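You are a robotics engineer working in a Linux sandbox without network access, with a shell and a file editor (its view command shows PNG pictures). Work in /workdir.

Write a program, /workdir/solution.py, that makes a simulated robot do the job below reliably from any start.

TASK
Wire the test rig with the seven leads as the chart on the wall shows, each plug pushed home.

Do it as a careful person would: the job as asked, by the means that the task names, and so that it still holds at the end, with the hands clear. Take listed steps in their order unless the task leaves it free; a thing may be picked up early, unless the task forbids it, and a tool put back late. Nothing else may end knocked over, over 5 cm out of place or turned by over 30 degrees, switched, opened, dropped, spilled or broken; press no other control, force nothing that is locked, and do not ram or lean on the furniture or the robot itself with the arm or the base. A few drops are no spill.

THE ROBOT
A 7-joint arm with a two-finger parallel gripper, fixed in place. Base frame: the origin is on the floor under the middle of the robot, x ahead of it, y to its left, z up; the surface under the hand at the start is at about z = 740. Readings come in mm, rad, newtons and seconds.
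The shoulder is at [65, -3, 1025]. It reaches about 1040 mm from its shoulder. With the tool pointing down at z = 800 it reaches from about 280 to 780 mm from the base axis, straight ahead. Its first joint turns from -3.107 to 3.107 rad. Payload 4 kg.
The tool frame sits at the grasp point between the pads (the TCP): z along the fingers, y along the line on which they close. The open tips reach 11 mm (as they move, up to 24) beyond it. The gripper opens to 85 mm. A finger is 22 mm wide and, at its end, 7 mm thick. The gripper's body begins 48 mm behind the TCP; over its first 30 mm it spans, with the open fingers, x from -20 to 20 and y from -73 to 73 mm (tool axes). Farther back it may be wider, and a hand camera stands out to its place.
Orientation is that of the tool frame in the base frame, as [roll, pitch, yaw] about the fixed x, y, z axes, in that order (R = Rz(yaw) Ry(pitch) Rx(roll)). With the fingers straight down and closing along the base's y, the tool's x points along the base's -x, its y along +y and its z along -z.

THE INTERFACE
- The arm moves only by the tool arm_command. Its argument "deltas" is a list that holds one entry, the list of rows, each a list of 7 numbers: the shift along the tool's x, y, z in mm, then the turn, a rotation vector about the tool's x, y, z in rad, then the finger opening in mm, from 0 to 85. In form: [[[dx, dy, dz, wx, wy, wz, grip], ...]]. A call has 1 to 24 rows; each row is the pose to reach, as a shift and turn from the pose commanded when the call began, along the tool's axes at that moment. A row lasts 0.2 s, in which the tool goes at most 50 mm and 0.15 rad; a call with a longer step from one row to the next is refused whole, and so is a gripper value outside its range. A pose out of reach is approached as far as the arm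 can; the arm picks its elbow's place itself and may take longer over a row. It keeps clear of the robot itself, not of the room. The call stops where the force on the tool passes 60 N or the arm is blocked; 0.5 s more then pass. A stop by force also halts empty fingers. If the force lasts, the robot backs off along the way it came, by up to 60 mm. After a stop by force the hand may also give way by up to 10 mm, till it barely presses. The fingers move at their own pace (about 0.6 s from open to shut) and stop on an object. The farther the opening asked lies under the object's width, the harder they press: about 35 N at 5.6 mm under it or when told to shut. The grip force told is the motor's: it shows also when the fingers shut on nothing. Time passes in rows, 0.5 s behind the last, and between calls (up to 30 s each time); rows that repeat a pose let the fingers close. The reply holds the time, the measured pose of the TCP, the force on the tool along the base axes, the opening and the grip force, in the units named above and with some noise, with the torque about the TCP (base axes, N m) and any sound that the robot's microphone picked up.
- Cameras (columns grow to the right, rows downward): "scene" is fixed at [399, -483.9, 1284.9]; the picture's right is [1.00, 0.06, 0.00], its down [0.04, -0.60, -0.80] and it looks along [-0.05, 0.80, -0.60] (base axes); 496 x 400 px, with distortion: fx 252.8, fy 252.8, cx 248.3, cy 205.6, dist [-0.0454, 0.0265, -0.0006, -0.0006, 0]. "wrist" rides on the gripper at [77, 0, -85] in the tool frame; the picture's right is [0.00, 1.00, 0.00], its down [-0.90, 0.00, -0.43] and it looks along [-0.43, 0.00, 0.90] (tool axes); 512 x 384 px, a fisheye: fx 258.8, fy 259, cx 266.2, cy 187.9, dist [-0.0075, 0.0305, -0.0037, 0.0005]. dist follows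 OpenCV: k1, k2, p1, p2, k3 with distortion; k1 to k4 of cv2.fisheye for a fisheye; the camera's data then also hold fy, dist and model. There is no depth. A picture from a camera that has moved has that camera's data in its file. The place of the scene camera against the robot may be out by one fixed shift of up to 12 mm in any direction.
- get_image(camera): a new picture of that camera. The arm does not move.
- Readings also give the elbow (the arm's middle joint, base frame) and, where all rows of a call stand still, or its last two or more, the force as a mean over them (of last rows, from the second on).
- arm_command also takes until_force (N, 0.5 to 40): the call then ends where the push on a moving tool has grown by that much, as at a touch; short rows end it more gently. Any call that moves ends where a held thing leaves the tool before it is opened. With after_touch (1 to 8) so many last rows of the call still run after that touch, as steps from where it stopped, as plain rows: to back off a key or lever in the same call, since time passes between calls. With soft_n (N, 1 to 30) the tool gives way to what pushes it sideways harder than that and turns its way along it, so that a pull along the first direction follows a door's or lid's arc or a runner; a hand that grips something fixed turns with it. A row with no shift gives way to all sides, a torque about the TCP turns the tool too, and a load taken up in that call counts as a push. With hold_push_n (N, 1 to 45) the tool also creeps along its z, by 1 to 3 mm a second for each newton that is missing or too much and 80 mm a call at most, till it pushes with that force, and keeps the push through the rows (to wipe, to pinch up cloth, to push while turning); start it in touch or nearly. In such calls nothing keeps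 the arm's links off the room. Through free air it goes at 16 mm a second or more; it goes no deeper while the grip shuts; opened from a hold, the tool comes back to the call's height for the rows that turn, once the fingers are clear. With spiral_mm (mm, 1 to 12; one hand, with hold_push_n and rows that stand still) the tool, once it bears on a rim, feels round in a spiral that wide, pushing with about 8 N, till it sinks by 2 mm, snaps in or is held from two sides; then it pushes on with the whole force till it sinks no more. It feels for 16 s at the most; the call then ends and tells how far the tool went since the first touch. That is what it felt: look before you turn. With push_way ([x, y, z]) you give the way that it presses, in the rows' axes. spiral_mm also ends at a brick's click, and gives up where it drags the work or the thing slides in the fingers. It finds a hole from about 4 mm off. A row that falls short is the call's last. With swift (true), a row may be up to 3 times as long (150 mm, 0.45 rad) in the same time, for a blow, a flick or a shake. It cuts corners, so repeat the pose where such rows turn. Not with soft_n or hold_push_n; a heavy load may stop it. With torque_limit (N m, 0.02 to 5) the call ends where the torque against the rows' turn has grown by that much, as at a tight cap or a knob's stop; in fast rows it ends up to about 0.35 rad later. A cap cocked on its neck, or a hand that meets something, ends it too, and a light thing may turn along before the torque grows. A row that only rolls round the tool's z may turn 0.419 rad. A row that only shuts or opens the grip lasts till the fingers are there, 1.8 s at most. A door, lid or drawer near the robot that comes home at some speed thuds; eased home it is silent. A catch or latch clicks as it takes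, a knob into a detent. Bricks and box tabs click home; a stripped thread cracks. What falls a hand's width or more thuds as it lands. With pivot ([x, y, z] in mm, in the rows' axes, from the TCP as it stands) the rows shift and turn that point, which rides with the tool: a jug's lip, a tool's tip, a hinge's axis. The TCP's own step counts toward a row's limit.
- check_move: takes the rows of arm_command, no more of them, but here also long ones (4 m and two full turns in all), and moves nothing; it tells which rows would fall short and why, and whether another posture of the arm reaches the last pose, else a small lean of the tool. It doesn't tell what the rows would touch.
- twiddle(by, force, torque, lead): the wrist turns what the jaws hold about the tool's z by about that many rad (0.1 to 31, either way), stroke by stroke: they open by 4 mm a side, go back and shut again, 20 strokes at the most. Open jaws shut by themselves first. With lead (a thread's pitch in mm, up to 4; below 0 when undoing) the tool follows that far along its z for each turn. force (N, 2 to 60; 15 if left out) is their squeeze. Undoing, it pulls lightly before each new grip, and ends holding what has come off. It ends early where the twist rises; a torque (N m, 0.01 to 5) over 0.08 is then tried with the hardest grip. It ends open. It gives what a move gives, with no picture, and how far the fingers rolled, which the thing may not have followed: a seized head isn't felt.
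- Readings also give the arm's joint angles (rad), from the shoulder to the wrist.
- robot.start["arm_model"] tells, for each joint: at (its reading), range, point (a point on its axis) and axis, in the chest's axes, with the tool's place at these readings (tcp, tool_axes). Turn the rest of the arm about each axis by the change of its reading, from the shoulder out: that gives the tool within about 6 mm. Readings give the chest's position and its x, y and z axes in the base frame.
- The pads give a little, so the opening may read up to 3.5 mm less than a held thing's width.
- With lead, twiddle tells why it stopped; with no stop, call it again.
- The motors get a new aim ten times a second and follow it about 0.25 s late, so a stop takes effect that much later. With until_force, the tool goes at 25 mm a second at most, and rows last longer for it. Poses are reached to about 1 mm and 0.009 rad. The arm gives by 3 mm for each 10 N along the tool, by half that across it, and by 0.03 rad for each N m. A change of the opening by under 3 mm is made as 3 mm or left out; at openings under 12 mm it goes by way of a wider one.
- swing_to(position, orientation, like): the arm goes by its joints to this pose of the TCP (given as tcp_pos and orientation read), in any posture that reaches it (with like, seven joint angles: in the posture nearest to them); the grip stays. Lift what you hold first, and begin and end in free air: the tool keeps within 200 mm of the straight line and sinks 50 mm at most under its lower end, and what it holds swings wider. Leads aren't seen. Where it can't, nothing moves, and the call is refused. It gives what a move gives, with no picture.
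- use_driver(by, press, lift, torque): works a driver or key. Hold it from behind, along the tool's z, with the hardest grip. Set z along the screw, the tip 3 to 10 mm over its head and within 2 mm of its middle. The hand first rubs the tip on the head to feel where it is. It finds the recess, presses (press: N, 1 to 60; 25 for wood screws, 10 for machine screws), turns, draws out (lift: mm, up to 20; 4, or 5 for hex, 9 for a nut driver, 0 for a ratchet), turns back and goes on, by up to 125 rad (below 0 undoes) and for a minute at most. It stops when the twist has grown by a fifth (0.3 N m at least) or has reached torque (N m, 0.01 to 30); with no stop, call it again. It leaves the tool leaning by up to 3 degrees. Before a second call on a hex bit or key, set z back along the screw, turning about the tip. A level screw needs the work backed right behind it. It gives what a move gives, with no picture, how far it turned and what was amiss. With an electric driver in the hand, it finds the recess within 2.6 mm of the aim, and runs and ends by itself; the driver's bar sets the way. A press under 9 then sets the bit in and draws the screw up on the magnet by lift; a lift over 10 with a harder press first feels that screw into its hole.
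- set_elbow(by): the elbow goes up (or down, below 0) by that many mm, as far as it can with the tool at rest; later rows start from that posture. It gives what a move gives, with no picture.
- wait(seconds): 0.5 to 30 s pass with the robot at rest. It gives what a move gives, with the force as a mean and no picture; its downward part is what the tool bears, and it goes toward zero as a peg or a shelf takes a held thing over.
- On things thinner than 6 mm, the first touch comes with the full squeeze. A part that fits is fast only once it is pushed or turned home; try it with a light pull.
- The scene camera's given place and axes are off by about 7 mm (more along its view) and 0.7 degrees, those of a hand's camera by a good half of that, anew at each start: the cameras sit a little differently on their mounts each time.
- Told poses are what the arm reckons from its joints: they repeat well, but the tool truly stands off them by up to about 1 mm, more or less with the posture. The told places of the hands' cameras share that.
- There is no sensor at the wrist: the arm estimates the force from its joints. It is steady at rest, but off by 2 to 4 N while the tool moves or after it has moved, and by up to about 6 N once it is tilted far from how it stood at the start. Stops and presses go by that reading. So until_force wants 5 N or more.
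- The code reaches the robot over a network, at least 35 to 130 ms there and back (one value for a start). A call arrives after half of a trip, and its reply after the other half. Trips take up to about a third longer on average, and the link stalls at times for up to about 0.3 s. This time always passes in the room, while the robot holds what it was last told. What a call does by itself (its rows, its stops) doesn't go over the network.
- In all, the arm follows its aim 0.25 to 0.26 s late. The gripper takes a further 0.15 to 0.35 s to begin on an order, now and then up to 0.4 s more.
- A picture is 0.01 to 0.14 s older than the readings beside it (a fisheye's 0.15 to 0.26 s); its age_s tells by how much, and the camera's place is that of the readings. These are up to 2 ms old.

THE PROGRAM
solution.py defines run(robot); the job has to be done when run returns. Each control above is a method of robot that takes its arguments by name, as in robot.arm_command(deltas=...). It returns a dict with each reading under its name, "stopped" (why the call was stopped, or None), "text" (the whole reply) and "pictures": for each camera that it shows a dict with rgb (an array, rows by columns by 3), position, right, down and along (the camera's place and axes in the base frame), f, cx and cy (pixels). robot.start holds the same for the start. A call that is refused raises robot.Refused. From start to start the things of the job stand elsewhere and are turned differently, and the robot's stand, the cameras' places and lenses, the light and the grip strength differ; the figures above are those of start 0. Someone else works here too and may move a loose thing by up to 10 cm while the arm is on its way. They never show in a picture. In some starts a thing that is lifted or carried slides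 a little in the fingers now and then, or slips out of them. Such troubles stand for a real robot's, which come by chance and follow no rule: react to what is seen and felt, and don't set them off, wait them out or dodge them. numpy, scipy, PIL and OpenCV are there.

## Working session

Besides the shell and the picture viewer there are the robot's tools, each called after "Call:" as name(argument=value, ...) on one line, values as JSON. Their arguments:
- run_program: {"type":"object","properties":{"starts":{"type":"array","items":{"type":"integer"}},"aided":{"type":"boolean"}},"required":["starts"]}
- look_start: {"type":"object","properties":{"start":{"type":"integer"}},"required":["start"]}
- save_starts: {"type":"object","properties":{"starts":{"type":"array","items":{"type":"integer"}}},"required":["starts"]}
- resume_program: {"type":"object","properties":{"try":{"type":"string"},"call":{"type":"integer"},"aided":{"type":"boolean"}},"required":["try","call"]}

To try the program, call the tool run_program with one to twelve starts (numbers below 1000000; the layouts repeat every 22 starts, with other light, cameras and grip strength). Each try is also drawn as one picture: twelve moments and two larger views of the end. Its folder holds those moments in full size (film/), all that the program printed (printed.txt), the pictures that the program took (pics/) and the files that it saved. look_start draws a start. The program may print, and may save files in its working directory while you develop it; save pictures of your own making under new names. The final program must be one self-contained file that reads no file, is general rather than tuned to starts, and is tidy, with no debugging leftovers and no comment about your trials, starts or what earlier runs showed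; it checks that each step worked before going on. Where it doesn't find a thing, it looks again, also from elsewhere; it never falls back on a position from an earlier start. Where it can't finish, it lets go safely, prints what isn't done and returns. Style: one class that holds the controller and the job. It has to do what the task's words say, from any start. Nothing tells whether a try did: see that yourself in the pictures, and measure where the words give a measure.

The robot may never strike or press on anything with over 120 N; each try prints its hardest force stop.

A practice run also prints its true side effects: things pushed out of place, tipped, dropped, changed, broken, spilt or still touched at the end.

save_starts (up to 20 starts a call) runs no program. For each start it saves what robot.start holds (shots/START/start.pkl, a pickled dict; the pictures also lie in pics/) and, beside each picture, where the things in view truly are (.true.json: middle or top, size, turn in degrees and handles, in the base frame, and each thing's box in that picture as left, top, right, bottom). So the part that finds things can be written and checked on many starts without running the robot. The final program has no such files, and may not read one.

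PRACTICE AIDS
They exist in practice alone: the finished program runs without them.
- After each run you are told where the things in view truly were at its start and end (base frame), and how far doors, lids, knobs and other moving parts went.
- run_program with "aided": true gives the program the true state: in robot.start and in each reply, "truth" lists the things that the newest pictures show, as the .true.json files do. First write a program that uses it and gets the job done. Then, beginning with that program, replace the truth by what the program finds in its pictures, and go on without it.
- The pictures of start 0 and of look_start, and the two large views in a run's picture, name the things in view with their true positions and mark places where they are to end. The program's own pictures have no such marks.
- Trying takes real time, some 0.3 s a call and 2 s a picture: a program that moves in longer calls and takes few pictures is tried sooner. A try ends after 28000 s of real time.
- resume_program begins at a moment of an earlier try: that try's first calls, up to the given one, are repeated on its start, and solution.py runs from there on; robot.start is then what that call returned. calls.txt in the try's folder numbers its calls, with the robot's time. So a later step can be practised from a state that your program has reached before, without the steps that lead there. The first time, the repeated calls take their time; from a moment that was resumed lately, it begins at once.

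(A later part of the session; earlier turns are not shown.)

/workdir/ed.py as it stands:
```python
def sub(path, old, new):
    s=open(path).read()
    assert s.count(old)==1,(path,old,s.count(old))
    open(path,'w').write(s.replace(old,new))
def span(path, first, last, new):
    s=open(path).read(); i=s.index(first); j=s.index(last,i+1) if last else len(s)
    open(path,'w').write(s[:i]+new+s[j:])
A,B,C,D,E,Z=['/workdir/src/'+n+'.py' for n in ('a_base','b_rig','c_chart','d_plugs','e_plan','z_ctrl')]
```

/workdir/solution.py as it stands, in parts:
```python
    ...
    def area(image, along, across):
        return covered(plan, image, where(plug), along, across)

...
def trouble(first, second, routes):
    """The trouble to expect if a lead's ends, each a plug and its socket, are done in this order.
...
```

```bash
cd /workdir; cat runs/022_start116/say.txt | head -90
```

```text
609   push (0, 0, 0) 6.5 -0.2 [11. -3. -3.] 20.7 
610   push (0, 0, 0) 10.5 -0.2 [14. -1. -1.] 20.7 
614   push (0, -2.5, 0) 6.5 -0.0 [13. -4. -3.] 20.7 
616   push (0, -2.5, 0) 10.5 0.0 [16. -6. -3.] 20.7 
620   push (0, 2.5, 0) 6.5 -0.2 [ 9. -1. -1.] 20.7 
622   push (0, 2.5, 0) 10.5 -0.2 [16. -2. -1.] 20.7 
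632 halted [-139. -350.  775.] stopped in row 2: the force on the tool changed by as much as was asked; the commanded pose now lies on the row's line, as far along as the tool got []
654 survey 3 gre(-166,-217,29,1.3) gre(-190,-175,29,1.3) bla(-121,-346,2,1.5) bla(-118,-282,11,1.5)
654 pairs green [0]
654 pairs black [0]
654 == socket 13 black tilt 20
659 plug [-121.1 -347.5] 5 [0.79, 6.0, 0.0, 35.0, 0.0, -0.08]
666 gripped 21.2 35.4 [ 7.1  0.  36.6]
678   push (0, 0, 0) 6.5 3.0 [ 4. -1. -1.] 21.2 
679   push (0, 0, 0) 10.5 4.6 [ 9. -0. -2.] 21.2 
681   push (0, 0, 0) 14.5 8.5 [ 8. -0. -0.] 21.2 heard: snap
682   push (0, 0, 0) 18.5 9.3 [14. -2. -3.] 21.2 heard: snap
695 out 13 -0.8
697 survey 1 bla(-85,-254,42,1.5)
697 pairs black [7]
697 == socket 11 black tilt 20
701 plug [ -85.  -254.4] 42 [0.61, 6.0, 0.0, 35.0, 0.0, -0.08]
707 gripped 20.7 36.5 [10.6 -0.  34.7]
718   push (0, 0, 0) 6.5 1.3 [ 7. -0. -3.] 20.7 
720   push (0, 0, 0) 10.5 2.1 [14. -2. -2.] 20.7 
721   push (0, 0, 0) 14.5 3.8 [16. -2.  1.] 20.7 
722   push (0, 0, 0) 18.5 3.8 [21. -2.  0.] 20.7 
723   push (0, 0, 0) 22.5 8.7 [19. -3.  2.] 20.7 heard: snap
725   push (0, 0, 0) 26.5 8.8 [25. -4. -1.] 20.7 heard: snap
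738 out 11 0.1
740 survey 1 gre(-166,-217,29,1.3) gre(-190,-175,29,1.3)
740 pairs green [0]
740 == socket 8 green tilt 20
743 plug [-191.5 -176.1] 30 [0.61, 6.0, 0.0, 26.0, 0.0, -0.08]
750 gripped 12.0 35.2 [10.8 -0.  34.4]
766   push (0, 0, 0) 6.5 3.4 [ 7. -1. -3.] 12.0 
767   push (0, 0, 0) 10.5 7.0 [ 7. -2. -0.] 12.0 
768   push (0, 0, 0) 14.5 8.2 [10. -1. -2.] 12.0 
770   push (0, 0, 0) 18.5 9.2 [15. -1. -0.] 12.0 
771   push (0, 0, 0) 22.5 13.2 [14. -2.  3.] 12.0 heard: snap
772   push (0, 0, 0) 26.5 13.1 [22. -1.  0.] 12.0 heard: snap
785 out 8 -0.8
788 survey 1 gre(-144,-226,-56,1.3)
788 pairs green [4]
788 == socket 12 green tilt 20
792 plug [-144.6 -225.2] -56 [0.61, 6.0, 0.0, 26.0, 0.0, -0.08]
798 gripped 12.0 36.2 [10.7 -0.  34.8]
813   push (0, 0, 0) 6.5 3.3 [ 6.  1. -2.] 12.0 
814   push (0, 0, 0) 10.5 6.7 [ 5. -1. -3.] 12.0 
816   push (0, 0, 0) 14.5 7.8 [10. -1. -3.] 12.0 
817   push (0, 0, 0) 18.5 9.2 [13. -2. -0.] 12.0 
818   push (0, 0, 0) 22.5 9.4 [17. -1.  1.] 12.0 
819   push (0, 0, 0) 26.5 13.3 [17. -1.  1.] 12.0 heard: snap
821   push (0, 0, 0) 30.5 13.4 [25. -3. -1.] 12.0 heard: snap
834 out 12 -0.5
836 out 12 -0.0
836 out 13 -0.1
837 out 9 -0.4
837 out 10 -0.0
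837 out 11 -0.4
839 out 7 -0.6
839 out 8 -0.4
841 out 4 0.6
841 out 5 -0.4
841 out 6 0.2
843 out 2 0.0
843 out 3 0.5
844 out 0 0.5
844 out 1 0.9
```

View /workdir/runs/022_start116/film.png

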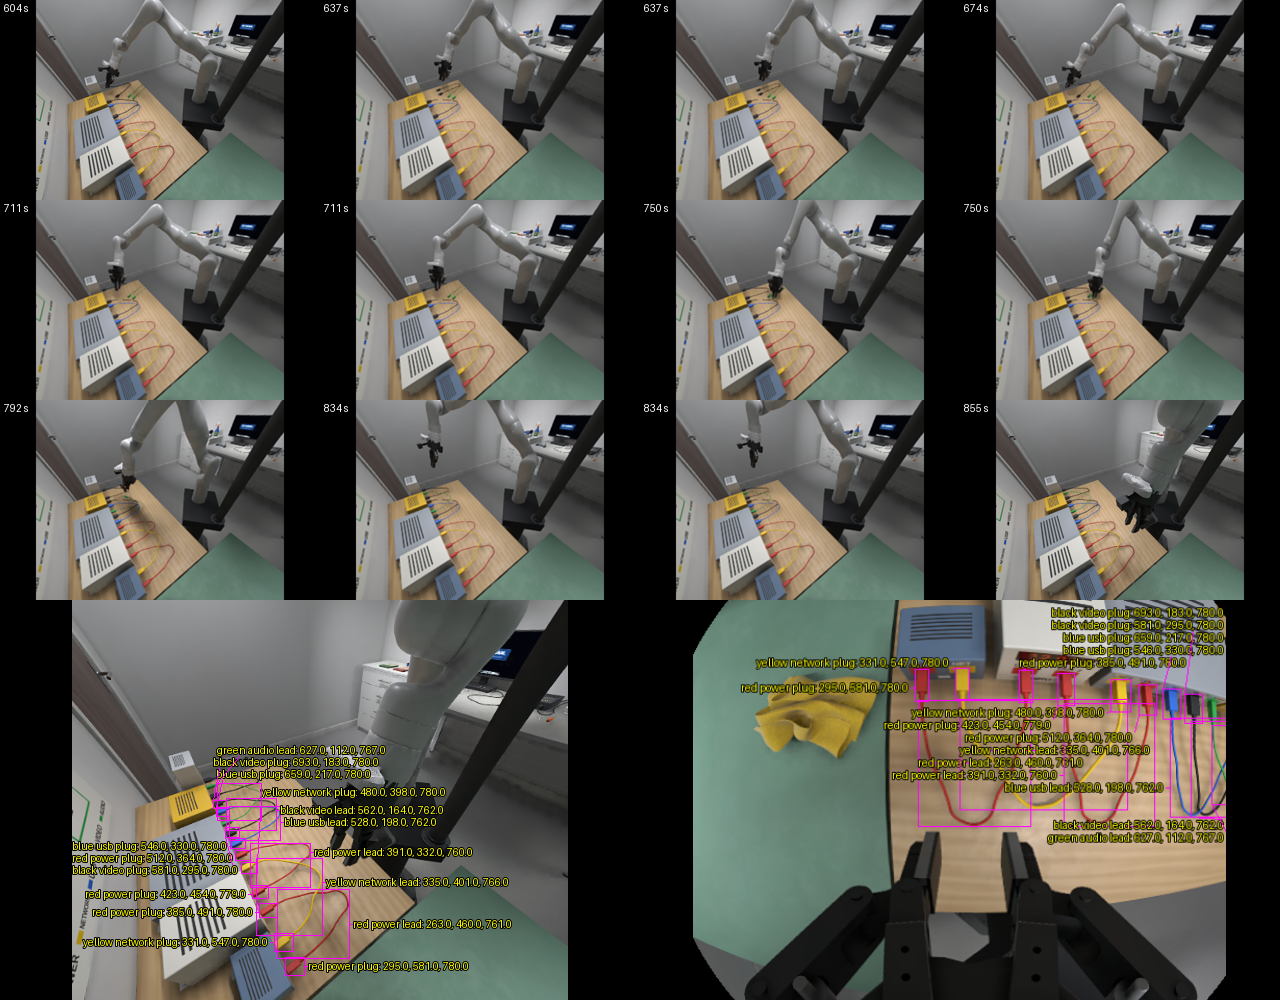

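```bash
cd /workdir && rm -rf src_v7 && cp -r src src_v7 && python3 build.py final && python3 -m pyflakes solution.py 2>&1 | head; python3 -c "import solution"; wc solution.py; awk 'length>140' solution.py | wc -l; cat src/b_rig.py src/c_chart.py
```

```text
python3.13: No module named pyflakes
 1325  8921 71323 solution.py
4
# ---------------------------------------------------------------- finding the rig

def search_rig(view):
    """Looks for the row of coloured plates. Returns its heading, its middle and how well it fits."""
    a, b, _ = np.moveaxis(chroma(view.rgb), -1, 0)
    layers = {"red": ramp(a, 0.32, 0.52), "yellow": ramp(b, 0.45, 0.65) * ramp(a, -0.15, 0.05),
              "blue": ramp(b, -0.08, -0.28) * ramp(a, 0.05, -0.15), "green": ramp(a, -0.08, -0.28) * ramp(b, 0.1, 0.3)}
    cell = 5.0
    span = steps(-1000, 1000, cell)
    points = grid(SOCKET_Z * UP, ahead(0), ahead(np.pi / 2), span, span)
    plan = sample(view, np.stack(list(layers.values()), -1), points)
    plan = cv2.GaussianBlur(plan, (0, 0), 1.2)
    best = (0.0, np.zeros(3), 0.0)
    for heading in rad(np.arange(-180, 180, 1.0)):
        places = grid(SOCKET_Z * UP, ahead(heading), ahead(heading + np.pi / 2), steps(400, 850, cell), steps(-850, 850, cell))
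        cells = ((places - span[0]) / cell).astype(np.float32)
        row = cv2.remap(plan, cells[..., 1], cells[..., 0], cv2.INTER_LINEAR)
        spots = np.sqrt(np.maximum(row - np.maximum(np.roll(row, 5, 1), np.roll(row, -5, 1)), 0) + 0.02) - np.sqrt(0.02)
        score = sum(np.roll(spots[..., list(layers).index(colour)], -round(y / cell), 1)
                    for colour, y in zip(SOCKET_COLOURS, SOCKET_Y) if colour in layers)
        if score.max() > best[2]:
            best = (heading, places.reshape(-1, 3)[score.argmax()], score.max())
    return best


def find_plate(view, centre, colour, reach):
    """Pixels of the four corners of the plate that is within `reach` of `centre`, or None."""
    sight = centre - view.place
    if sight[0] < 0.4 * np.linalg.norm(sight) or np.linalg.norm(sight) > 400:
        return None
    if not in_sight(view, centre + PLATE_CORNERS[None] * [0, *PLATE + 2 * reach]).all():
        return None
    cell = 0.5
    across, up = (steps(-half - reach - 6, half + reach + 6, cell) for half in PLATE / 2)
    rgb = sample(view, view.rgb.astype(np.float32), grid(centre, ahead(np.pi / 2), UP, across, up))
    strength = tint(rgb, colour)
    size = np.round(PLATE / cell).astype(int)
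    contrast = ndimage.uniform_filter(strength, size) - ndimage.uniform_filter(strength, size + 8)
    contrast[(abs(across) > reach)[:, None] | (abs(up) > reach)] = -1
    middle = np.unravel_index(contrast.argmax(), contrast.shape)
    if contrast.max() < 0.03:
        return None
    smooth = cv2.GaussianBlur(rgb, (0, 0), 1.0)
    edges = []
    for axis, places in enumerate((across, up)):
        band = np.arange(-size[1 - axis] // 2 + 6, size[1 - axis] // 2 - 5) + middle[1 - axis]
        slope = np.linalg.norm(np.gradient(smooth.take(band, 1 - axis).mean(1 - axis), axis=0), axis=1)
        for side in (-1, 1):
            first = middle[axis] + side * size[axis] // 2 - 5
            peak = first + slope[first:first + 11].argmax()
            before, at, after = slope[peak - 1:peak + 2]
            edges.append(places[peak] + cell * np.clip((after - before) / (4 * at - 2 * before - 2 * after + 1e-9), -1, 1))
    if abs(np.diff(edges)[::2] - PLATE).max() > 3:
        return None
    return project(view, centre + np.array([[0, y, z] for y in edges[:2] for z in edges[2:]]))


def seam_of(view, across):
    """Points on the front of the shut fingers' pads, by their distance from the seam between the two."""
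    x, y, z = view.tool.T
    return grid(view.tcp + FINGER_HALF * x, y, z, across, steps(4, 12, 2))


def find_seam(view):
    """The picture's column in which the dark seam between the shut fingers shows."""
    across = steps(-9, 9, 0.1)
    light = ndimage.gaussian_filter1d(sample(view, view.rgb.astype(np.float32), seam_of(view, across)).mean((1, 2)), 4)
    groove = np.minimum(light[:-50], light[50:]) - light[25:-25]
    return project(view, seam_of(view, across[[25 + groove.argmax()]]))[..., 0].mean()


def fit_rig(views):
    """Fits the sockets and the camera's mounting error to the plates and the shut fingers in the views.

    Returns the mounting error, the rig's origin and heading, the sockets in that frame,
    how often each was seen and the typical misfit in pixels.
    """
    count = len(SOCKET_Y)
    spread = np.r_[[5.0] * 3, [0.01] * 3, 50, 50, 0.1, 0.3, 1, 1, [0.5] * count, [0.4] * count]

    def sockets_of(x):
        return np.column_stack([x[12:12 + count], SOCKET_Y + x[12 + count:], np.full(count, SOCKET_Z + x[9])])

    def placed(x, points):
        return points @ turned(x[8]).T + [x[6], x[7], 0]

    def misfits(x):
        outlines = placed(x, sockets_of(x)[:, None] + PLATE_CORNERS * [0, *PLATE + x[10:12]])
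        errors = []
        for view, found in zip(views, plates):
            mount(view, x[:6])
            errors += [(project(view, outlines[list(found)]) - list(found.values())).ravel()] if found else []
            errors += [[4 * (project(view, seam_of(view, [0.0]))[..., 0].mean() - seam)]]
        return np.concatenate([*errors, 0.5 * x / spread])

    x, seam = np.zeros(len(spread)), np.median([find_seam(view) for view in views])
    for reach in (14, 6, 3):
        plates = []
        for view in views:
            mount(view, x[:6])
            found = {k: find_plate(view, centre, SOCKET_COLOURS[k], reach) for k, centre in enumerate(placed(x, sockets_of(x)))}
            plates.append({k: pixels for k, pixels in found.items() if pixels is not None})
        fit = least_squares(misfits, x, x_scale=spread, loss="soft_l1", f_scale=0.4, max_nfev=20)
        x = fit.x
    return SimpleNamespace(mount_error=x[:6], origin=np.array([x[6], x[7], 0]), heading=x[8], sockets=sockets_of(x),
                           seen=np.array([sum(k in found for found in plates) for k in range(count)]),
                           misfit=np.median(abs(fit.fun)))


# ---------------------------------------------------------------- reading the chart

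def pairings(items):
    """Every way to split the items into pairs."""
    if not items:
        return [[]]
    return [[(items[0], other), *rest] for other in items[1:]
            for rest in pairings([item for item in items[1:] if item is not other])]


def read_chart(view):
    """The pairs of sockets that the chart joins, or None if this view doesn't tell.

    The chart has a row of squares, one for each socket, and joins two of them by a U-shaped line below.
    """
    cell = 1.5
    points = grid(WALL_X * ahead(0), UP, ahead(np.pi / 2), steps(1250, 900, -cell), steps(400, -400, -cell))
    a, b, light = np.moveaxis(sample(view, chroma(view.rgb, 0.5), points), -1, 0)
    seen = in_sight(view, points)
    a, b = a - np.median(a[seen]), b - np.median(b[seen])
    dark = cv2.morphologyEx(light, cv2.MORPH_BLACKHAT, np.ones((27, 27), np.uint8)) * seen
    inks = {"red": ramp(a, 0.1, 0.35) * ramp(a - b, 0, 0.2), "yellow": ramp(b, 0.12, 0.4) * ramp(a, -0.1, 0) * ramp(b - a, 0, 0.2),
            "blue": ramp(-a - b, 0.15, 0.5) * ramp(-b, 0, 0.1), "green": ramp(-a, 0.1, 0.3) * ramp(b, -0.05, 0.03)}
    inks["black"] = ramp(dark, 0.2, 0.5) * (1 - np.max(list(inks.values()), axis=0))
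    solid = cv2.morphologyEx((ramp(dark, 0.3, 0.7) + inks["yellow"] > 0.6).astype(np.uint8), cv2.MORPH_OPEN, np.ones((7, 7), np.uint8))
    blobs = np.round(cv2.connectedComponentsWithStats(solid * seen)[3][1:, ::-1]).astype(int)
    for level in blobs[:, 0]:
        squares = sorted(map(tuple, blobs[abs(blobs[:, 0] - level) < 8]), key=lambda square: square[1])
        if tuple(max(inks, key=lambda colour: inks[colour][square]) for square in squares) == SOCKET_COLOURS:
            break
    else:
        return None

    def gap(first, second, colour):
        """The length of line that is missing from the best U between two squares."""
        missing = cell * (1 - cv2.dilate(np.maximum(inks[colour], 0.5 * ramp(dark, 0.15, 0.4)), np.ones((5, 5), np.uint8)))
        left, right = squares[first][1], squares[second][1]
        below = missing[level + 12:]
        return np.min(np.cumsum(below[:, left] + below[:, right]) + below[:, left:right].sum(1))

    links = []
    for colour in inks:
        sockets = [k for k, own in enumerate(SOCKET_COLOURS) if own == colour]
        ranked = sorted((sum(gap(*link, colour) for link in option), option) for option in pairings(sockets))
        if len(ranked) > 1 and ranked[1][0] - ranked[0][0] < 10:
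            return None
        links += ranked[0][1]
    return sorted(links)
```

```bash
cd /workdir && cat src/d_plugs.py src/e_plan.py
```

```text
# ---------------------------------------------------------------- finding the leads

def disc(size):
    return cv2.getStructuringElement(cv2.MORPH_ELLIPSE, (int(size) | 1,) * 2)


def level_grid(height, low, high, cell):
    return grid(height * UP, ahead(0), ahead(np.pi / 2), steps(low[0], high[0], cell), steps(low[1], high[1], cell))


def plan_of(view, height, low, high, cell):
    """A view laid out on a level plane: per cell, how much it looks like each lead's colour (0 to 1).

    Colours are judged against the table's wood, so that the light and the camera's cast drop out.
    """
    tones = np.log(cv2.GaussianBlur(view.rgb.astype(np.float32), (0, 0), 0.6) + 8)
    table = level_grid(TABLE_Z, *np.transpose([TABLE_X, TABLE_Y]), 4)
    wood = np.median(sample(view, tones, table)[in_sight(view, table)], axis=0)
    points = level_grid(height, low, high, cell)
    known = in_sight(view, points) & (points[..., 0] < -2)
    tones = sample(view, tones, points) - wood
    a, b = tones[..., 0] - tones[..., 1], tones[..., 1] - tones[..., 2]
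    light = np.minimum(tones.max(-1), 0.3)
    dark, ridge, dull = (cv2.morphologyEx(image, cv2.MORPH_BLACKHAT, disc(size / cell))
                         for image, size in ((light, 36), (light, 12), (np.minimum(tones[..., 0], 0.3), 36)))
    layers = np.stack([ramp(a, 0.15, 0.6), ramp(b, 0.17, 0.55) * ramp(a, -0.25, -0.1),
                       ramp(-b, 0.3, 0.65) * ramp(a, 0.25, 0.05) * ramp(-a - b, 0.5, 0.8),
                       ramp(-a, 0.2, 0.6) * ramp(b, -0.15, 0.05)], -1) * ramp(dark, 1.0, 0.55)[..., None]
    matt, glossy = ramp(dark, 0.08, 0.3) * ramp(-a - b, 0.05, 0.25), ramp(dull, 0.1, 0.3) * ramp(-a - b, 0.25, 0.4)
    black = np.max([matt, glossy, ramp(ridge, 0.22, 0.5)], axis=0)
    black *= ramp(cv2.dilate(layers.max(-1), disc(3 / cell)), 0.7, 0.2)
    sooty = ramp(dark, 0.4, 0.65) * ramp(ridge, 0.25, 0.45) * ramp(-a - b, 0.05, 0.25) * ramp(np.hypot(a + 0.25, b + 0.35), 0.65, 0.45)
    x, y, _ = np.moveaxis(view.place + (points - view.place) * (view.place[2] - TABLE_Z) / (view.place[2] - height), -1, 0)
    on_table = (x > TABLE_X[0]) & (y > TABLE_Y[0]) & (y < TABLE_Y[1])
    layers = np.dstack([layers, black * on_table]) * known[..., None]
    return SimpleNamespace(layers=layers.astype(np.float32), sooty=(sooty * known * on_table).astype(np.float32), known=known, on_table=on_table,
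                           points=points, low=points[0, 0, :2], cell=cell, eye=view.place)


def lookup(plan, image, spots):
    """The values of an image of a plan at these spots (x, y)."""
    cells = np.moveaxis((spots - plan.low) / plan.cell, -1, 0)
    return ndimage.map_coordinates(image, cells, order=1)


def bulk(plan, image):
    """What is too thick for a cable in an image of a plan."""
    return cv2.morphologyEx(image, cv2.MORPH_OPEN, disc(9 / plan.cell))


def hanging_height(x):
    """How high above the table the cable of a seated plug runs."""
    return np.interp(x, [-185, -125, -50], [3.0, 20.0, 38.0])


def as_hanging(plan, image):
    """Where the things in an image of a plan really are if they are cables that hang from seated plugs."""
    x, _, z = np.moveaxis(plan.points, -1, 0)
    scale = (plan.eye[2] - z) / (plan.eye[2] - TABLE_Z - hanging_height(x))
    return lookup(plan, image, (plan.eye + (plan.points - plan.eye) * scale[..., None])[..., :2])


def around(poses, offsets):
    """Spots at (along, across) offsets from each of the poses (x, y, heading)."""
    along, across = np.transpose(offsets)
    x, y, heading = np.moveaxis(poses, -1, 0)[..., None]
    return np.stack([x + along * np.cos(heading) - across * np.sin(heading),
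                     y + along * np.sin(heading) + across * np.cos(heading)], -1)


def pairs(first, second):
    return [(a, b) for a in first for b in second]


def lattice(centre, *ranges):
    return centre + np.stack(np.meshgrid(*ranges, indexing="ij"), -1).reshape(-1, len(ranges))


def plug_scores(plan, colour, poses):
    """How well a plug fits at each pose: a body of its colour, a cable behind it and neither beside nor ahead."""
    width, _, tip = PLUGS[colour]
    own = plan.layers[..., COLOURS.index(colour)]
    unknown = ~plan.known | (~plan.on_table & (colour == "black"))
    covered = np.maximum(own, np.maximum(0.7 * plan.layers.max(-1), 0.4 * unknown))

    def mean(image, along, across):
        return lookup(plan, image, around(poses, pairs(along, across))).mean(-1)

    stripes = [mean(covered, steps(-12, 12, 4), [side * (width / 2 - 2.5)]) for side in (-1, 0, 1)]
    body = np.sqrt(np.min(stripes, axis=0) * np.mean(stripes, axis=0))
    tail = np.max([mean(covered, steps(-19, -40, -3.5), [side]) for side in (-1.5, 0, 1.5)], axis=0)
    flanks = [mean(own, steps(-12, 12, 6), [side * (width / 2 + 4)]) for side in (-1, 1)]
    shoulders = mean(own, (-21, -26), np.array([-1, 1]) * max(width / 2 - 1, 7))
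    nose = mean(own, np.array([19, 23, 27]) + (tip if colour == "black" else 0), (-4, 0, 4))
    return body * (1 + 0.5 * tail) - 0.45 * np.minimum(*flanks) - 0.15 * np.maximum(*flanks) - 0.4 * shoulders - 0.4 * nose


def find_plugs(view, colours, low=(-340, -420), high=(-5, 425)):
    """Loose plugs that a view shows within the bounds, each with its colour, middle, heading and score."""
    plan = plan_of(view, TABLE_Z + 8, np.array(low) - 45, np.array(high) + 45, 1.5)
    plugs = []
    for colour in colours:
        mass = cv2.GaussianBlur(plan.layers[..., COLOURS.index(colour)], (0, 0), 3.5)
        peaks = np.argwhere((mass == cv2.dilate(mass, np.ones((7, 7), np.uint8))) & (mass > 0.42))
        peaks = sorted(peaks, key=lambda peak: -mass[tuple(peak)])[:40]
        for spot in plan.low + plan.cell * np.reshape(peaks, (-1, 2)):
            if (spot < low).any() or (spot > high).any():
                continue
            coarse = lattice([*spot, 0], steps(-9, 9, 3), steps(-9, 9, 3), rad(np.arange(0, 360, 15)))
            promise = plug_scores(plan, colour, coarse)
            while promise.max() > 0.5:
                poses = lattice(coarse[promise.argmax()], steps(-3, 3, 1), steps(-3, 3, 1), rad(steps(-12, 12, 3)))
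                scores = plug_scores(plan, colour, poses)
                best = poses[scores.argmax()]
                plugs.append(SimpleNamespace(colour=colour, spot=best[:2], heading=wrap(best[2]), score=scores.max(), view=view))
                promise[overlaps(plugs[-1], coarse[:, :2])] = 0
    return distinct([plug for plug in plugs if plug.score > 0.6])


def overlaps(plug, spots):
    """Whether another plug of its kind at each of these spots would stand on this one."""
    along, across = abs((spots - plug.spot) @ turned(plug.heading)[:2, :2]).T
    return (along < 24) & (across < 0.7 * PLUGS[plug.colour][0])


def distinct(plugs):
    """The plugs, best first, without those that stand on a better one."""
    kept = []
    for plug in sorted(plugs, key=lambda plug: -plug.score):
        if not any(other.colour == plug.colour and overlaps(other, plug.spot) for other in kept):
            kept.append(plug)
    return kept


def same_plug(plug, other):
    return (plug.colour == other.colour and overlaps(plug, other.spot) and np.linalg.norm(plug.spot - other.spot) < 15
            and abs(wrap(plug.heading - other.heading)) < 0.5)


def refine(plug):
    """Fits the edges of the plug's body in its view, which should be from close above."""
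    width, height, _ = PLUGS[plug.colour]
    plan = plan_of(plug.view, TABLE_Z + height - 2, plug.spot - 45, plug.spot + 45, 0.6)
    own = plan.layers[..., COLOURS.index(plug.colour)]

    def rim(out):
        corners = np.array([-1, 1]) * (width / 2 - 2)
        return pairs(steps(-12, 12, 2), np.array([-1, 1]) * (width / 2 + out)) + 3 * pairs(np.array([-1, 1]) * (BODY / 2 + out), corners)

    best = np.array([*plug.spot, plug.heading])
    for shifts, turns in ((steps(-4, 4, 0.8), rad(steps(-9, 9, 3))), (steps(-0.8, 0.8, 0.2), rad(steps(-2, 2, 1)))):
        poses = lattice(best, shifts, shifts, turns)
        contrast = sum(np.sign(-out) * lookup(plan, own, around(poses, rim(out))).mean(-1) for out in (-2, -0.5, 1, 2.5))
        best = poses[contrast.argmax()]
    plug.spot, plug.heading = best[:2], wrap(best[2])
    return plug


def cable_evidence(views, colour, hanging=False):
    """A plan of the table that tells where a cable of this colour may run, also under others or out of sight."""
    plans = [plan_of(view, TABLE_Z + 4, (-420, -500), (0, 520), 1.5) for view in views]
    own = [ramp(plan.layers[..., COLOURS.index(colour)], 0.05, 0.5) for plan in plans]
    own = [image * (1 - bulk(plan, plan.layers[..., COLOURS.index(colour)])) for plan, image in zip(plans, own)]
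    own = np.max(own + [as_hanging(plan, image) for plan, image in zip(plans, own) if hanging], axis=0)
    hidden = np.max([cv2.dilate(plan.layers.max(-1), disc(3)) for plan in plans], axis=0)
    unseen = ~np.any([plan.known & plan.on_table for plan in plans], axis=0)
    plans[0].cable = cv2.GaussianBlur(np.maximum(own, 0.5 * np.maximum(hidden, unseen)).astype(np.float32), (0, 0), 0.8)
    return plans[0]


def trace(plan, start, ends, length=1.15 * CABLE):
    """Follows a cable from a plug (x, y, heading).

    Returns the cost and the route to each of the other plugs, and last those of the best route with an open end.
    """
    bends = np.array([-0.45, -0.28, -0.14, -0.05, 0, 0.05, 0.14, 0.28, 0.45])
    boots = around(np.array([start, *ends]), [(-24, 0)])[:, 0]
    routes = np.array([[boots[0] + side * ahead(start[2] + np.pi / 2)[:2]] for side in (-3, 0, 3)])
    headings, costs = np.full(3, start[2] + np.pi), np.zeros(3)
    best = [(np.inf, None)] * len(ends)
    for count in range(1, int(length / STRIDE)):
        parents = np.repeat(np.arange(len(costs)), len(bends))
        turns = np.tile(bends, len(costs))
        headings = headings[parents] + turns
        spots = routes[parents, -1] + STRIDE * np.column_stack([np.cos(headings), np.sin(headings)])
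        costs = costs[parents] + 1 - lookup(plan, plan.cable, spots) + 2.5 * turns ** 2
        order = costs.argsort()
        cells = np.round(np.column_stack([spots / 3, headings / 0.2])[order]) @ [1e6, 1e3, 1]
        keep = order[np.sort(np.unique(cells, return_index=True)[1])[:900]]
        routes = np.concatenate([routes[parents[keep]], spots[keep, None]], axis=1)
        headings, costs = headings[keep], costs[keep]
        for k, (boot, end) in enumerate(zip(boots[1:], ends)):
            total = costs + 0.4 * np.linalg.norm(routes[:, -1] - boot, axis=1) + 3 * wrap(headings - end[2]) ** 2
            total += 0.15 * max(abs(count * STRIDE - CABLE) - 20, 0)
            if total.min() < best[k][0]:
                best[k] = (total.min(), routes[total.argmin()])
    return [*best, (costs[0], routes[0])]


def join_costs(plan, ends):
    """How poorly each two of these plugs (x, y, heading) suit as the ends of one lead."""
    costs = np.array([[cost for cost, _ in trace(plan, end, ends)[:-1]] for end in ends])
    np.fill_diagonal(costs, np.inf)
    return np.minimum(costs, costs.T) + [[0.03 * np.linalg.norm((a - b)[:2]) + 2 * abs(wrap(a[2] - b[2])) for a in ends] for b in ends]


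def standoff(view, socket, colour):
    """How far the plug in a socket stands out from its seat, in a view from above; infinite if none shows."""
    width, height, _ = PLUGS[colour]
    along, across = steps(-46, -14, 0.5), steps(-width / 2 - 7, width / 2 + 7, 0.5)
    level = socket + np.copysign(height / 2, view.place[0] + BODY) * UP
    strength = tint(sample(view, view.rgb.astype(np.float32), grid(level, ahead(0), ahead(np.pi / 2), along, across)), colour)
    body = np.percentile(strength[along > -27][:, abs(across) < width / 2 - 2], 25)
    ground = np.median(strength[:, abs(across) > width / 2 + 3])
    if body - ground < 0.2:
        return np.inf
    breadth = ramp(strength, ground, body)[:, abs(across) < width / 2 + 2].sum(1)
    widening = np.maximum(ndimage.gaussian_filter1d(breadth, 2.4, order=1), 0)
    near = abs(along - along[(widening * (along < -26)).argmax()]) < 2.1
    return -BODY - np.average(along[near], weights=widening[near] ** 2 + 1e-9)


# ---------------------------------------------------------------- planning

def where(plug):
    return np.array([*plug.spot, plug.heading])


def fingertip_pose(spot, heading, tilt, above):
    """The hand's pose with its fingertips' front corners over the spot and their rear ones `above` the table."""
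    corner = np.append(spot, TABLE_Z + above + 2 * FINGER_HALF * np.sin(tilt))
    return pose(corner - hand_axes(heading, tilt) @ [FINGER_HALF, 0, FINGER_END], heading, tilt)


def grip_pose(plug, tilt, back=6.0, aside=0.0):
    """The hand's pose for a grip that leaves `back` of the plug's body free in front of the fingers."""
    spot = around(where(plug), [(BODY / 2 - back, aside)])[0]
    return fingertip_pose(spot, plug.heading, tilt, np.interp(tilt, rad([25, 35]), [5.5, 2.0]))


def overhung(plug, seated):
    """Whether the plug lies under a seated one or its stiff boot."""
    return any(np.hypot(min(plug.spot[0] + 50, 0), plug.spot[1] - SOCKET_Y[socket]) < 20 for socket in seated)


def surroundings(plug, seated):
    """A plan of the plug's view with its cable's route, the other things on the table and the cables that hang."""
    width, _, tip = PLUGS[plug.colour]
    plan = cable_evidence([plug.view], plug.colour)
    plan.route = trace(plan, where(plug), [], 160)[-1][1]
    itself = np.zeros(plan.cable.shape, np.uint8)
    body, boot = (around(where(plug), box(along, (-half, half), (0,))[:, :2])
                  for along, half in (((-BODY / 2 - 3, BODY / 2 + tip + 2), width / 2 + 4), ((-32, 0), 6)))
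    body, boot, route = (np.round((spots - plan.low)[:, ::-1] / plan.cell).astype(np.int32) for spots in (body, boot, plan.route))
    for corners in (body, boot):
        cv2.fillConvexPoly(itself, cv2.convexHull(corners), 1)
    cv2.polylines(itself, [route], False, 1, round(8 / plan.cell))
    layers = ramp(plan.layers, 0.3, 0.8) * (1 - itself[..., None] * np.isin(COLOURS, [plug.colour, "black"]))
    if plug.colour != "black":
        layers[..., -1] = np.maximum(layers[..., -1], cv2.morphologyEx(plan.sooty, cv2.MORPH_CLOSE, disc(3)))
    plan.others = layers.max(-1).astype(np.float32)
    plan.bulky = bulk(plan, ramp(plan.layers.max(-1), 0.3, 0.8)) * (1 - itself)
    plan.foreign = ramp(cv2.dilate(plan.layers[..., COLOURS.index(plug.colour)], disc(3)), 0.3, 0.1)
    x, y, _ = np.moveaxis(plan.points, -1, 0)
    plan.hanging, aloft = np.zeros_like(plan.others), np.zeros(layers.shape, bool)
    for socket in seated:
        aside, layer = abs(y - SOCKET_Y[socket]), COLOURS.index(SOCKET_COLOURS[socket])
        cables = ramp(as_hanging(plan, layers[..., layer]), 0.4, 1.0)
        plan.hanging = np.max([plan.hanging, cables * (aside < -x) * ramp(hanging_height(x), 4, 9), (aside < 2.5) & (x > -58)], axis=0)
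        aloft[..., layer] |= (aside < 15 - x) & (x > -150)
    plan.lying = (layers * ~aloft).max(-1).astype(np.float32)
    return plan


def covered(plan, image, poses, along, across):
    """The area that an image of the plan covers within a rectangle at each of the poses."""
    offsets = pairs(np.arange(*along, 1.5) + 0.75, np.arange(*across, 1.5) + 0.75)
    return 1.5 ** 2 * lookup(plan, image, around(poses, offsets)).sum(-1)


def grips(plug, tilt, plan):
    """Ways to grip the plug at this tilt, each with how much other plugs and cables beside, across or above it are in the way.

    A cable that hangs high enough is pushed aside by shut fingers that come down at an `entry` next to it.
    """
    width, height, _ = PLUGS[plug.colour]
    headroom = hanging_height(plug.spot[0] - 10)
    lean = max(headroom - 8, 0) * np.tan(tilt)
    entries = pairs((-18, 0, 15), steps(-24, 24, 8)) if headroom > height + 2 + 2 * FINGER_HALF * np.sin(tilt) else []

    def area(image, along, across):
        return covered(plan, image, where(plug), along, across)

    found = []
    for back in (6, 10, 14):
        along = BODY / 2 - back + np.array([-26, 2])
        overhead = along - [lean, 0]
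        detours = [(0.4 + area(plan.hanging, overhead + entry[0], entry[1] + np.array([-13, 13])) / 30 + 0.005 * np.hypot(*entry), entry)
                   for entry in entries]
        for margin in (14, 9, 5):
            for aside in steps(-margin / 2 + 2.5, margin / 2 - 2.5, 2.25):
                across = aside + np.array([-1, 1]) * (width / 2 + margin / 2 + 9)
                beside, under = (area(image, along, across) / (400 if tilt < rad(30) else 80)
                                 + area(image, np.maximum(along, -BODY / 2), (3 - width / 2, width / 2 - 3)) / 15
                                 for image in (plan.others, plan.lying))
                crowded = area(plan.bulky, along, across) / 60
                ways = [(crowded + beside + area(plan.hanging, overhead, across + [-2, 2]) / 45, None)]
                ways += [(area(np.minimum(plan.bulky, plan.lying), along, across) / 60 + under + cost, entry) for cost, entry in sorted(detours)[:3]]
                found += [SimpleNamespace(tilt=tilt, back=back, aside=aside, opening=width + margin, entry=entry, blocked=blocked,
                                          cost=blocked + 0.01 * (back - margin + abs(aside))) for blocked, entry in ways]
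    return found


def detour(plug, grip):
    """The poses, just higher than the plug, at which shut fingers come down and then open; none for a plain grip."""
    if grip.entry is None:
        return []
    hover = fingertip_pose(around(where(plug), [(BODY / 2 - grip.back, grip.aside)])[0], plug.heading, grip.tilt, PLUGS[plug.colour][1] + 2)
    return [shifted(hover, turned(plug.heading)[:, :2] @ grip.entry), hover]


def pinches(plan, tried):
    """Places (x, y, heading) at which to pinch the plug's cable, first those that are free, near the plug and untried."""
    forward = plan.route[:-4] - plan.route[4:]
    places = np.column_stack([plan.route[2:-2], np.arctan2(forward[:, 1], forward[:, 0])])
    costs = (covered(plan, plan.others, places, (-14, 14), (-18, 18)) / 100
             + covered(plan, plan.hanging, places, (-20, 15), (-22, 22)) / 40
             + covered(plan, plan.foreign, places, (-7.5, 7.5), (-0.75, 0.75)) / 3
             + sum(2 * ramp(np.linalg.norm(places[:, :2] - spot, axis=1), 25, 10) for spot in tried)
             + 3 * lookup(plan, 1.0 - plan.on_table, places[:, :2]) + 0.03 * np.arange(len(places)))
    return places[costs.argsort()]


def free_place(plug, plan, pinch, back):
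    """Where to lay a plug that is first drawn `back` by its cable: in the open, and not across a hanging cable."""
    spots = lattice(plug.spot, steps(-130, 130, 5), steps(-120, 120, 5))
    distance = np.linalg.norm(spots - plug.spot, axis=1)
    clutter = plan.others + 2 * plan.hanging + 0.3 * ~(plan.known & plan.on_table)
    costs = 6 * lookup(plan, cv2.GaussianBlur(clutter.astype(np.float32), (0, 0), 15 / plan.cell), spots - 5 * ahead(plug.heading)[:2])
    costs += 2 * ramp(spots[:, 0], -95, -45) + 3 * ramp(spots[:, 0], -180, -290) + 4 * ramp(abs(spots[:, 1]), 330, 400)
    costs += 0.004 * distance + ramp(distance, 35, 15)
    snags = cv2.dilate(np.maximum(plan.hanging, plan.bulky), disc(15 / plan.cell))
    for start in (plug.spot, pinch):
        costs += lookup(plan, snags, np.linspace(start + back, start + spots - plug.spot, 12)).max(0)
    return spots[costs.argmin()]


def hanging_route(socket, other):
    """Roughly where the lead between two sockets will come to lie."""
    first, second = SOCKET_Y[socket], SOCKET_Y[other]
    apex = -37 - 0.5 * np.sqrt((CABLE - 30) ** 2 - (first - second) ** 2)
    middle, side = (first + second) / 2, np.copysign(17, first - second)
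    corners = np.array([[-15, first], [-60, first], [apex, middle + side], [apex, middle - side], [-60, second], [-15, second]])
    return np.linspace(corners[:-1], corners[1:], 15).reshape(-1, 2)


def burial(spot, routes):
    """How badly cables on these routes would cover a plug at this spot; it is worst under a seated plug."""
    return (1 + ramp(spot[0], -75, -45)) * sum(ramp(np.linalg.norm(route - spot, axis=1).min(), 45, 12) for route in routes)


def lead_order(leads, routes):
    """The order of the leads in which the finished ones cover the fewest plugs that are still loose."""
    covers = [[sum(burial(plug.spot, [route]) for plug, _ in lead) for lead in leads] for route in routes]
    return min(permutations(range(len(leads))), key=lambda order: sum(covers[i][j] for i, j in combinations(order, 2)))


def trouble(first, second, routes):
    """The trouble to expect if a lead's ends, each a plug and its socket, are done in this order.

    While the first plug is carried, the second follows a little and swings outward.
    """
    (plug, socket), (other, _) = first, second
    outward = (other.spot - plug.spot) / np.linalg.norm(other.spot - plug.spot)
    dragged = other.spot + [-0.25 * (plug.spot[0] + BODY / 2), 0] + 20 * outward
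    boot = np.array([-41, SOCKET_Y[socket]])
    leg = np.vstack([[-15, boot[1]], np.linspace(boot, around(where(plug), [(-190, 0)])[0], 20)])
    return (burial(plug.spot, routes) + burial(dragged, [*routes, leg])
            + 3 * ramp(abs(dragged[1]), 330, 390) + ramp(dragged[0], -75, -30))
```

```bash
cd /workdir && cat > lint.py <<'E'
import ast,re,builtins
src=open('solution.py').read(); t=ast.parse(src)
names=[n.id for n in ast.walk(t) if isinstance(n,ast.Name) and isinstance(n.ctx,ast.Load)]
attrs=[n.attr for n in ast.walk(t) if isinstance(n,ast.Attribute) and isinstance(n.ctx,ast.Load)]
for n in t.body:
    if isinstance(n,ast.FunctionDef) and n.name not in names and n.name!='run': print('unused fn',n.name)
    if isinstance(n,ast.Assign):
        for x in ast.walk(n.targets[0]):
            if isinstance(x,ast.Name) and x.id not in names: print('unused const',x.id)
    if isinstance(n,(ast.Import,ast.ImportFrom)):
        for a in n.names:
            if (a.asname or a.name) not in names: print('unused import',a.name)
for f in ast.walk(t):
    if isinstance(f,ast.FunctionDef):
        st={n.id for n in ast.walk(f) if isinstance(n,ast.Name) and isinstance(n.ctx,ast.Store)}|{a.arg for a in f.args.args}
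        ld={n.id for n in ast.walk(f) if isinstance(n,ast.Name) and isinstance(n.ctx,ast.Load)}
        u=st-ld-{'_','self'}
        if u: print(f.name,u)
    if isinstance(f,ast.ClassDef):
        for m in f.body:
            if isinstance(m,ast.FunctionDef) and m.name not in attrs and m.name!='__init__': print('unused method',m.name)
for n in ast.walk(t):
    if isinstance(n,ast.Attribute) and isinstance(n.ctx,ast.Store) and n.attr not in attrs: print('unused attr',n.attr)
    if isinstance(n,ast.Call) and getattr(n.func,'id','')=='SimpleNamespace':
        for k in n.keywords:
            if k.arg not in attrs: print('unused field',k.arg)
for i,l in enumerate(src.split('\n'),1):
    if len(l)>140 or re.search(r'\bsay\b|DEV\b|open\(|truth|pickle|print\(',l): print(i,len(l),l[:150])
E
python3 lint.py
```

```text
433 145     return SimpleNamespace(layers=layers.astype(np.float32), sooty=(sooty * known * on_table).astype(np.float32), known=known, on_table=on_table,
705 149                 ways += [(area(np.minimum(plan.bulky, plan.lying), along, across) / 60 + under + cost, entry) for cost, entry in sorted(detours)[:3]]
1005 144             strayed = sum(min(np.linalg.norm(plug.spot - self.expected.get(socket, plug.spot)), 100) for lead in leads for plug, socket in lead)
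1041 146         if len(lead) == 2 and trouble(*lead[::-1], finished) + self.tries[lead[1][1]] / 4 < trouble(*lead, finished) + self.tries[lead[0][1]] / 4:
1308 42                 print(f"Setback: {error}")
1319 38             print(f"Stopped: {error}")
1321 102         print(f"Not plugged in: {', '.join(undone)}" if undone else "All seven leads are plugged in.")
```

```bash
cd /workdir && python3 - <<'E'
from ed import *
sub(D,"sooty=(sooty * known * on_table).astype(np.float32), known=known, on_table=on_table,\n                           points=points,","sooty=(sooty * known * on_table).astype(np.float32),\n                           known=known, on_table=on_table, points=points,")
sub(E,"                ways += [(area(np.minimum(plan.bulky, plan.lying), along, across) / 60 + under + cost, entry) for cost, entry in sorted(detours)[:3]]\n",
"                under += area(np.minimum(plan.bulky, plan.lying), along, across) / 60\n                ways += [(under + cost, entry) for cost, entry in sorted(detours)[:3]]\n")
sub(Z,"100) for lead in leads for plug, socket in lead)\n","100)\n                          for lead in leads for plug, socket in lead)\n")
sub(Z,"""        if len(lead) == 2 and trouble(*lead[::-1], finished) + self.tries[lead[1][1]] / 4 < trouble(*lead, finished) + self.tries[lead[0][1]] / 4:
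            return lead[1]
        return lead[0]
""","""        if len(lead) == 2:
            lead = min(lead, lead[::-1], key=lambda order: trouble(*order, finished) + self.tries[order[0][1]] / 4)
        return lead[0]
""")
E
python3 build.py final; python3 lint.py; python3 -c "import solution"; cp solution.py final_v7.py; rm -rf src_v7; cp -r src src_v7
```

```text
1310 42                 print(f"Setback: {error}")
1321 38             print(f"Stopped: {error}")
1323 102         print(f"Not plugged in: {', '.join(undone)}" if undone else "All seven leads are plugged in.")
```

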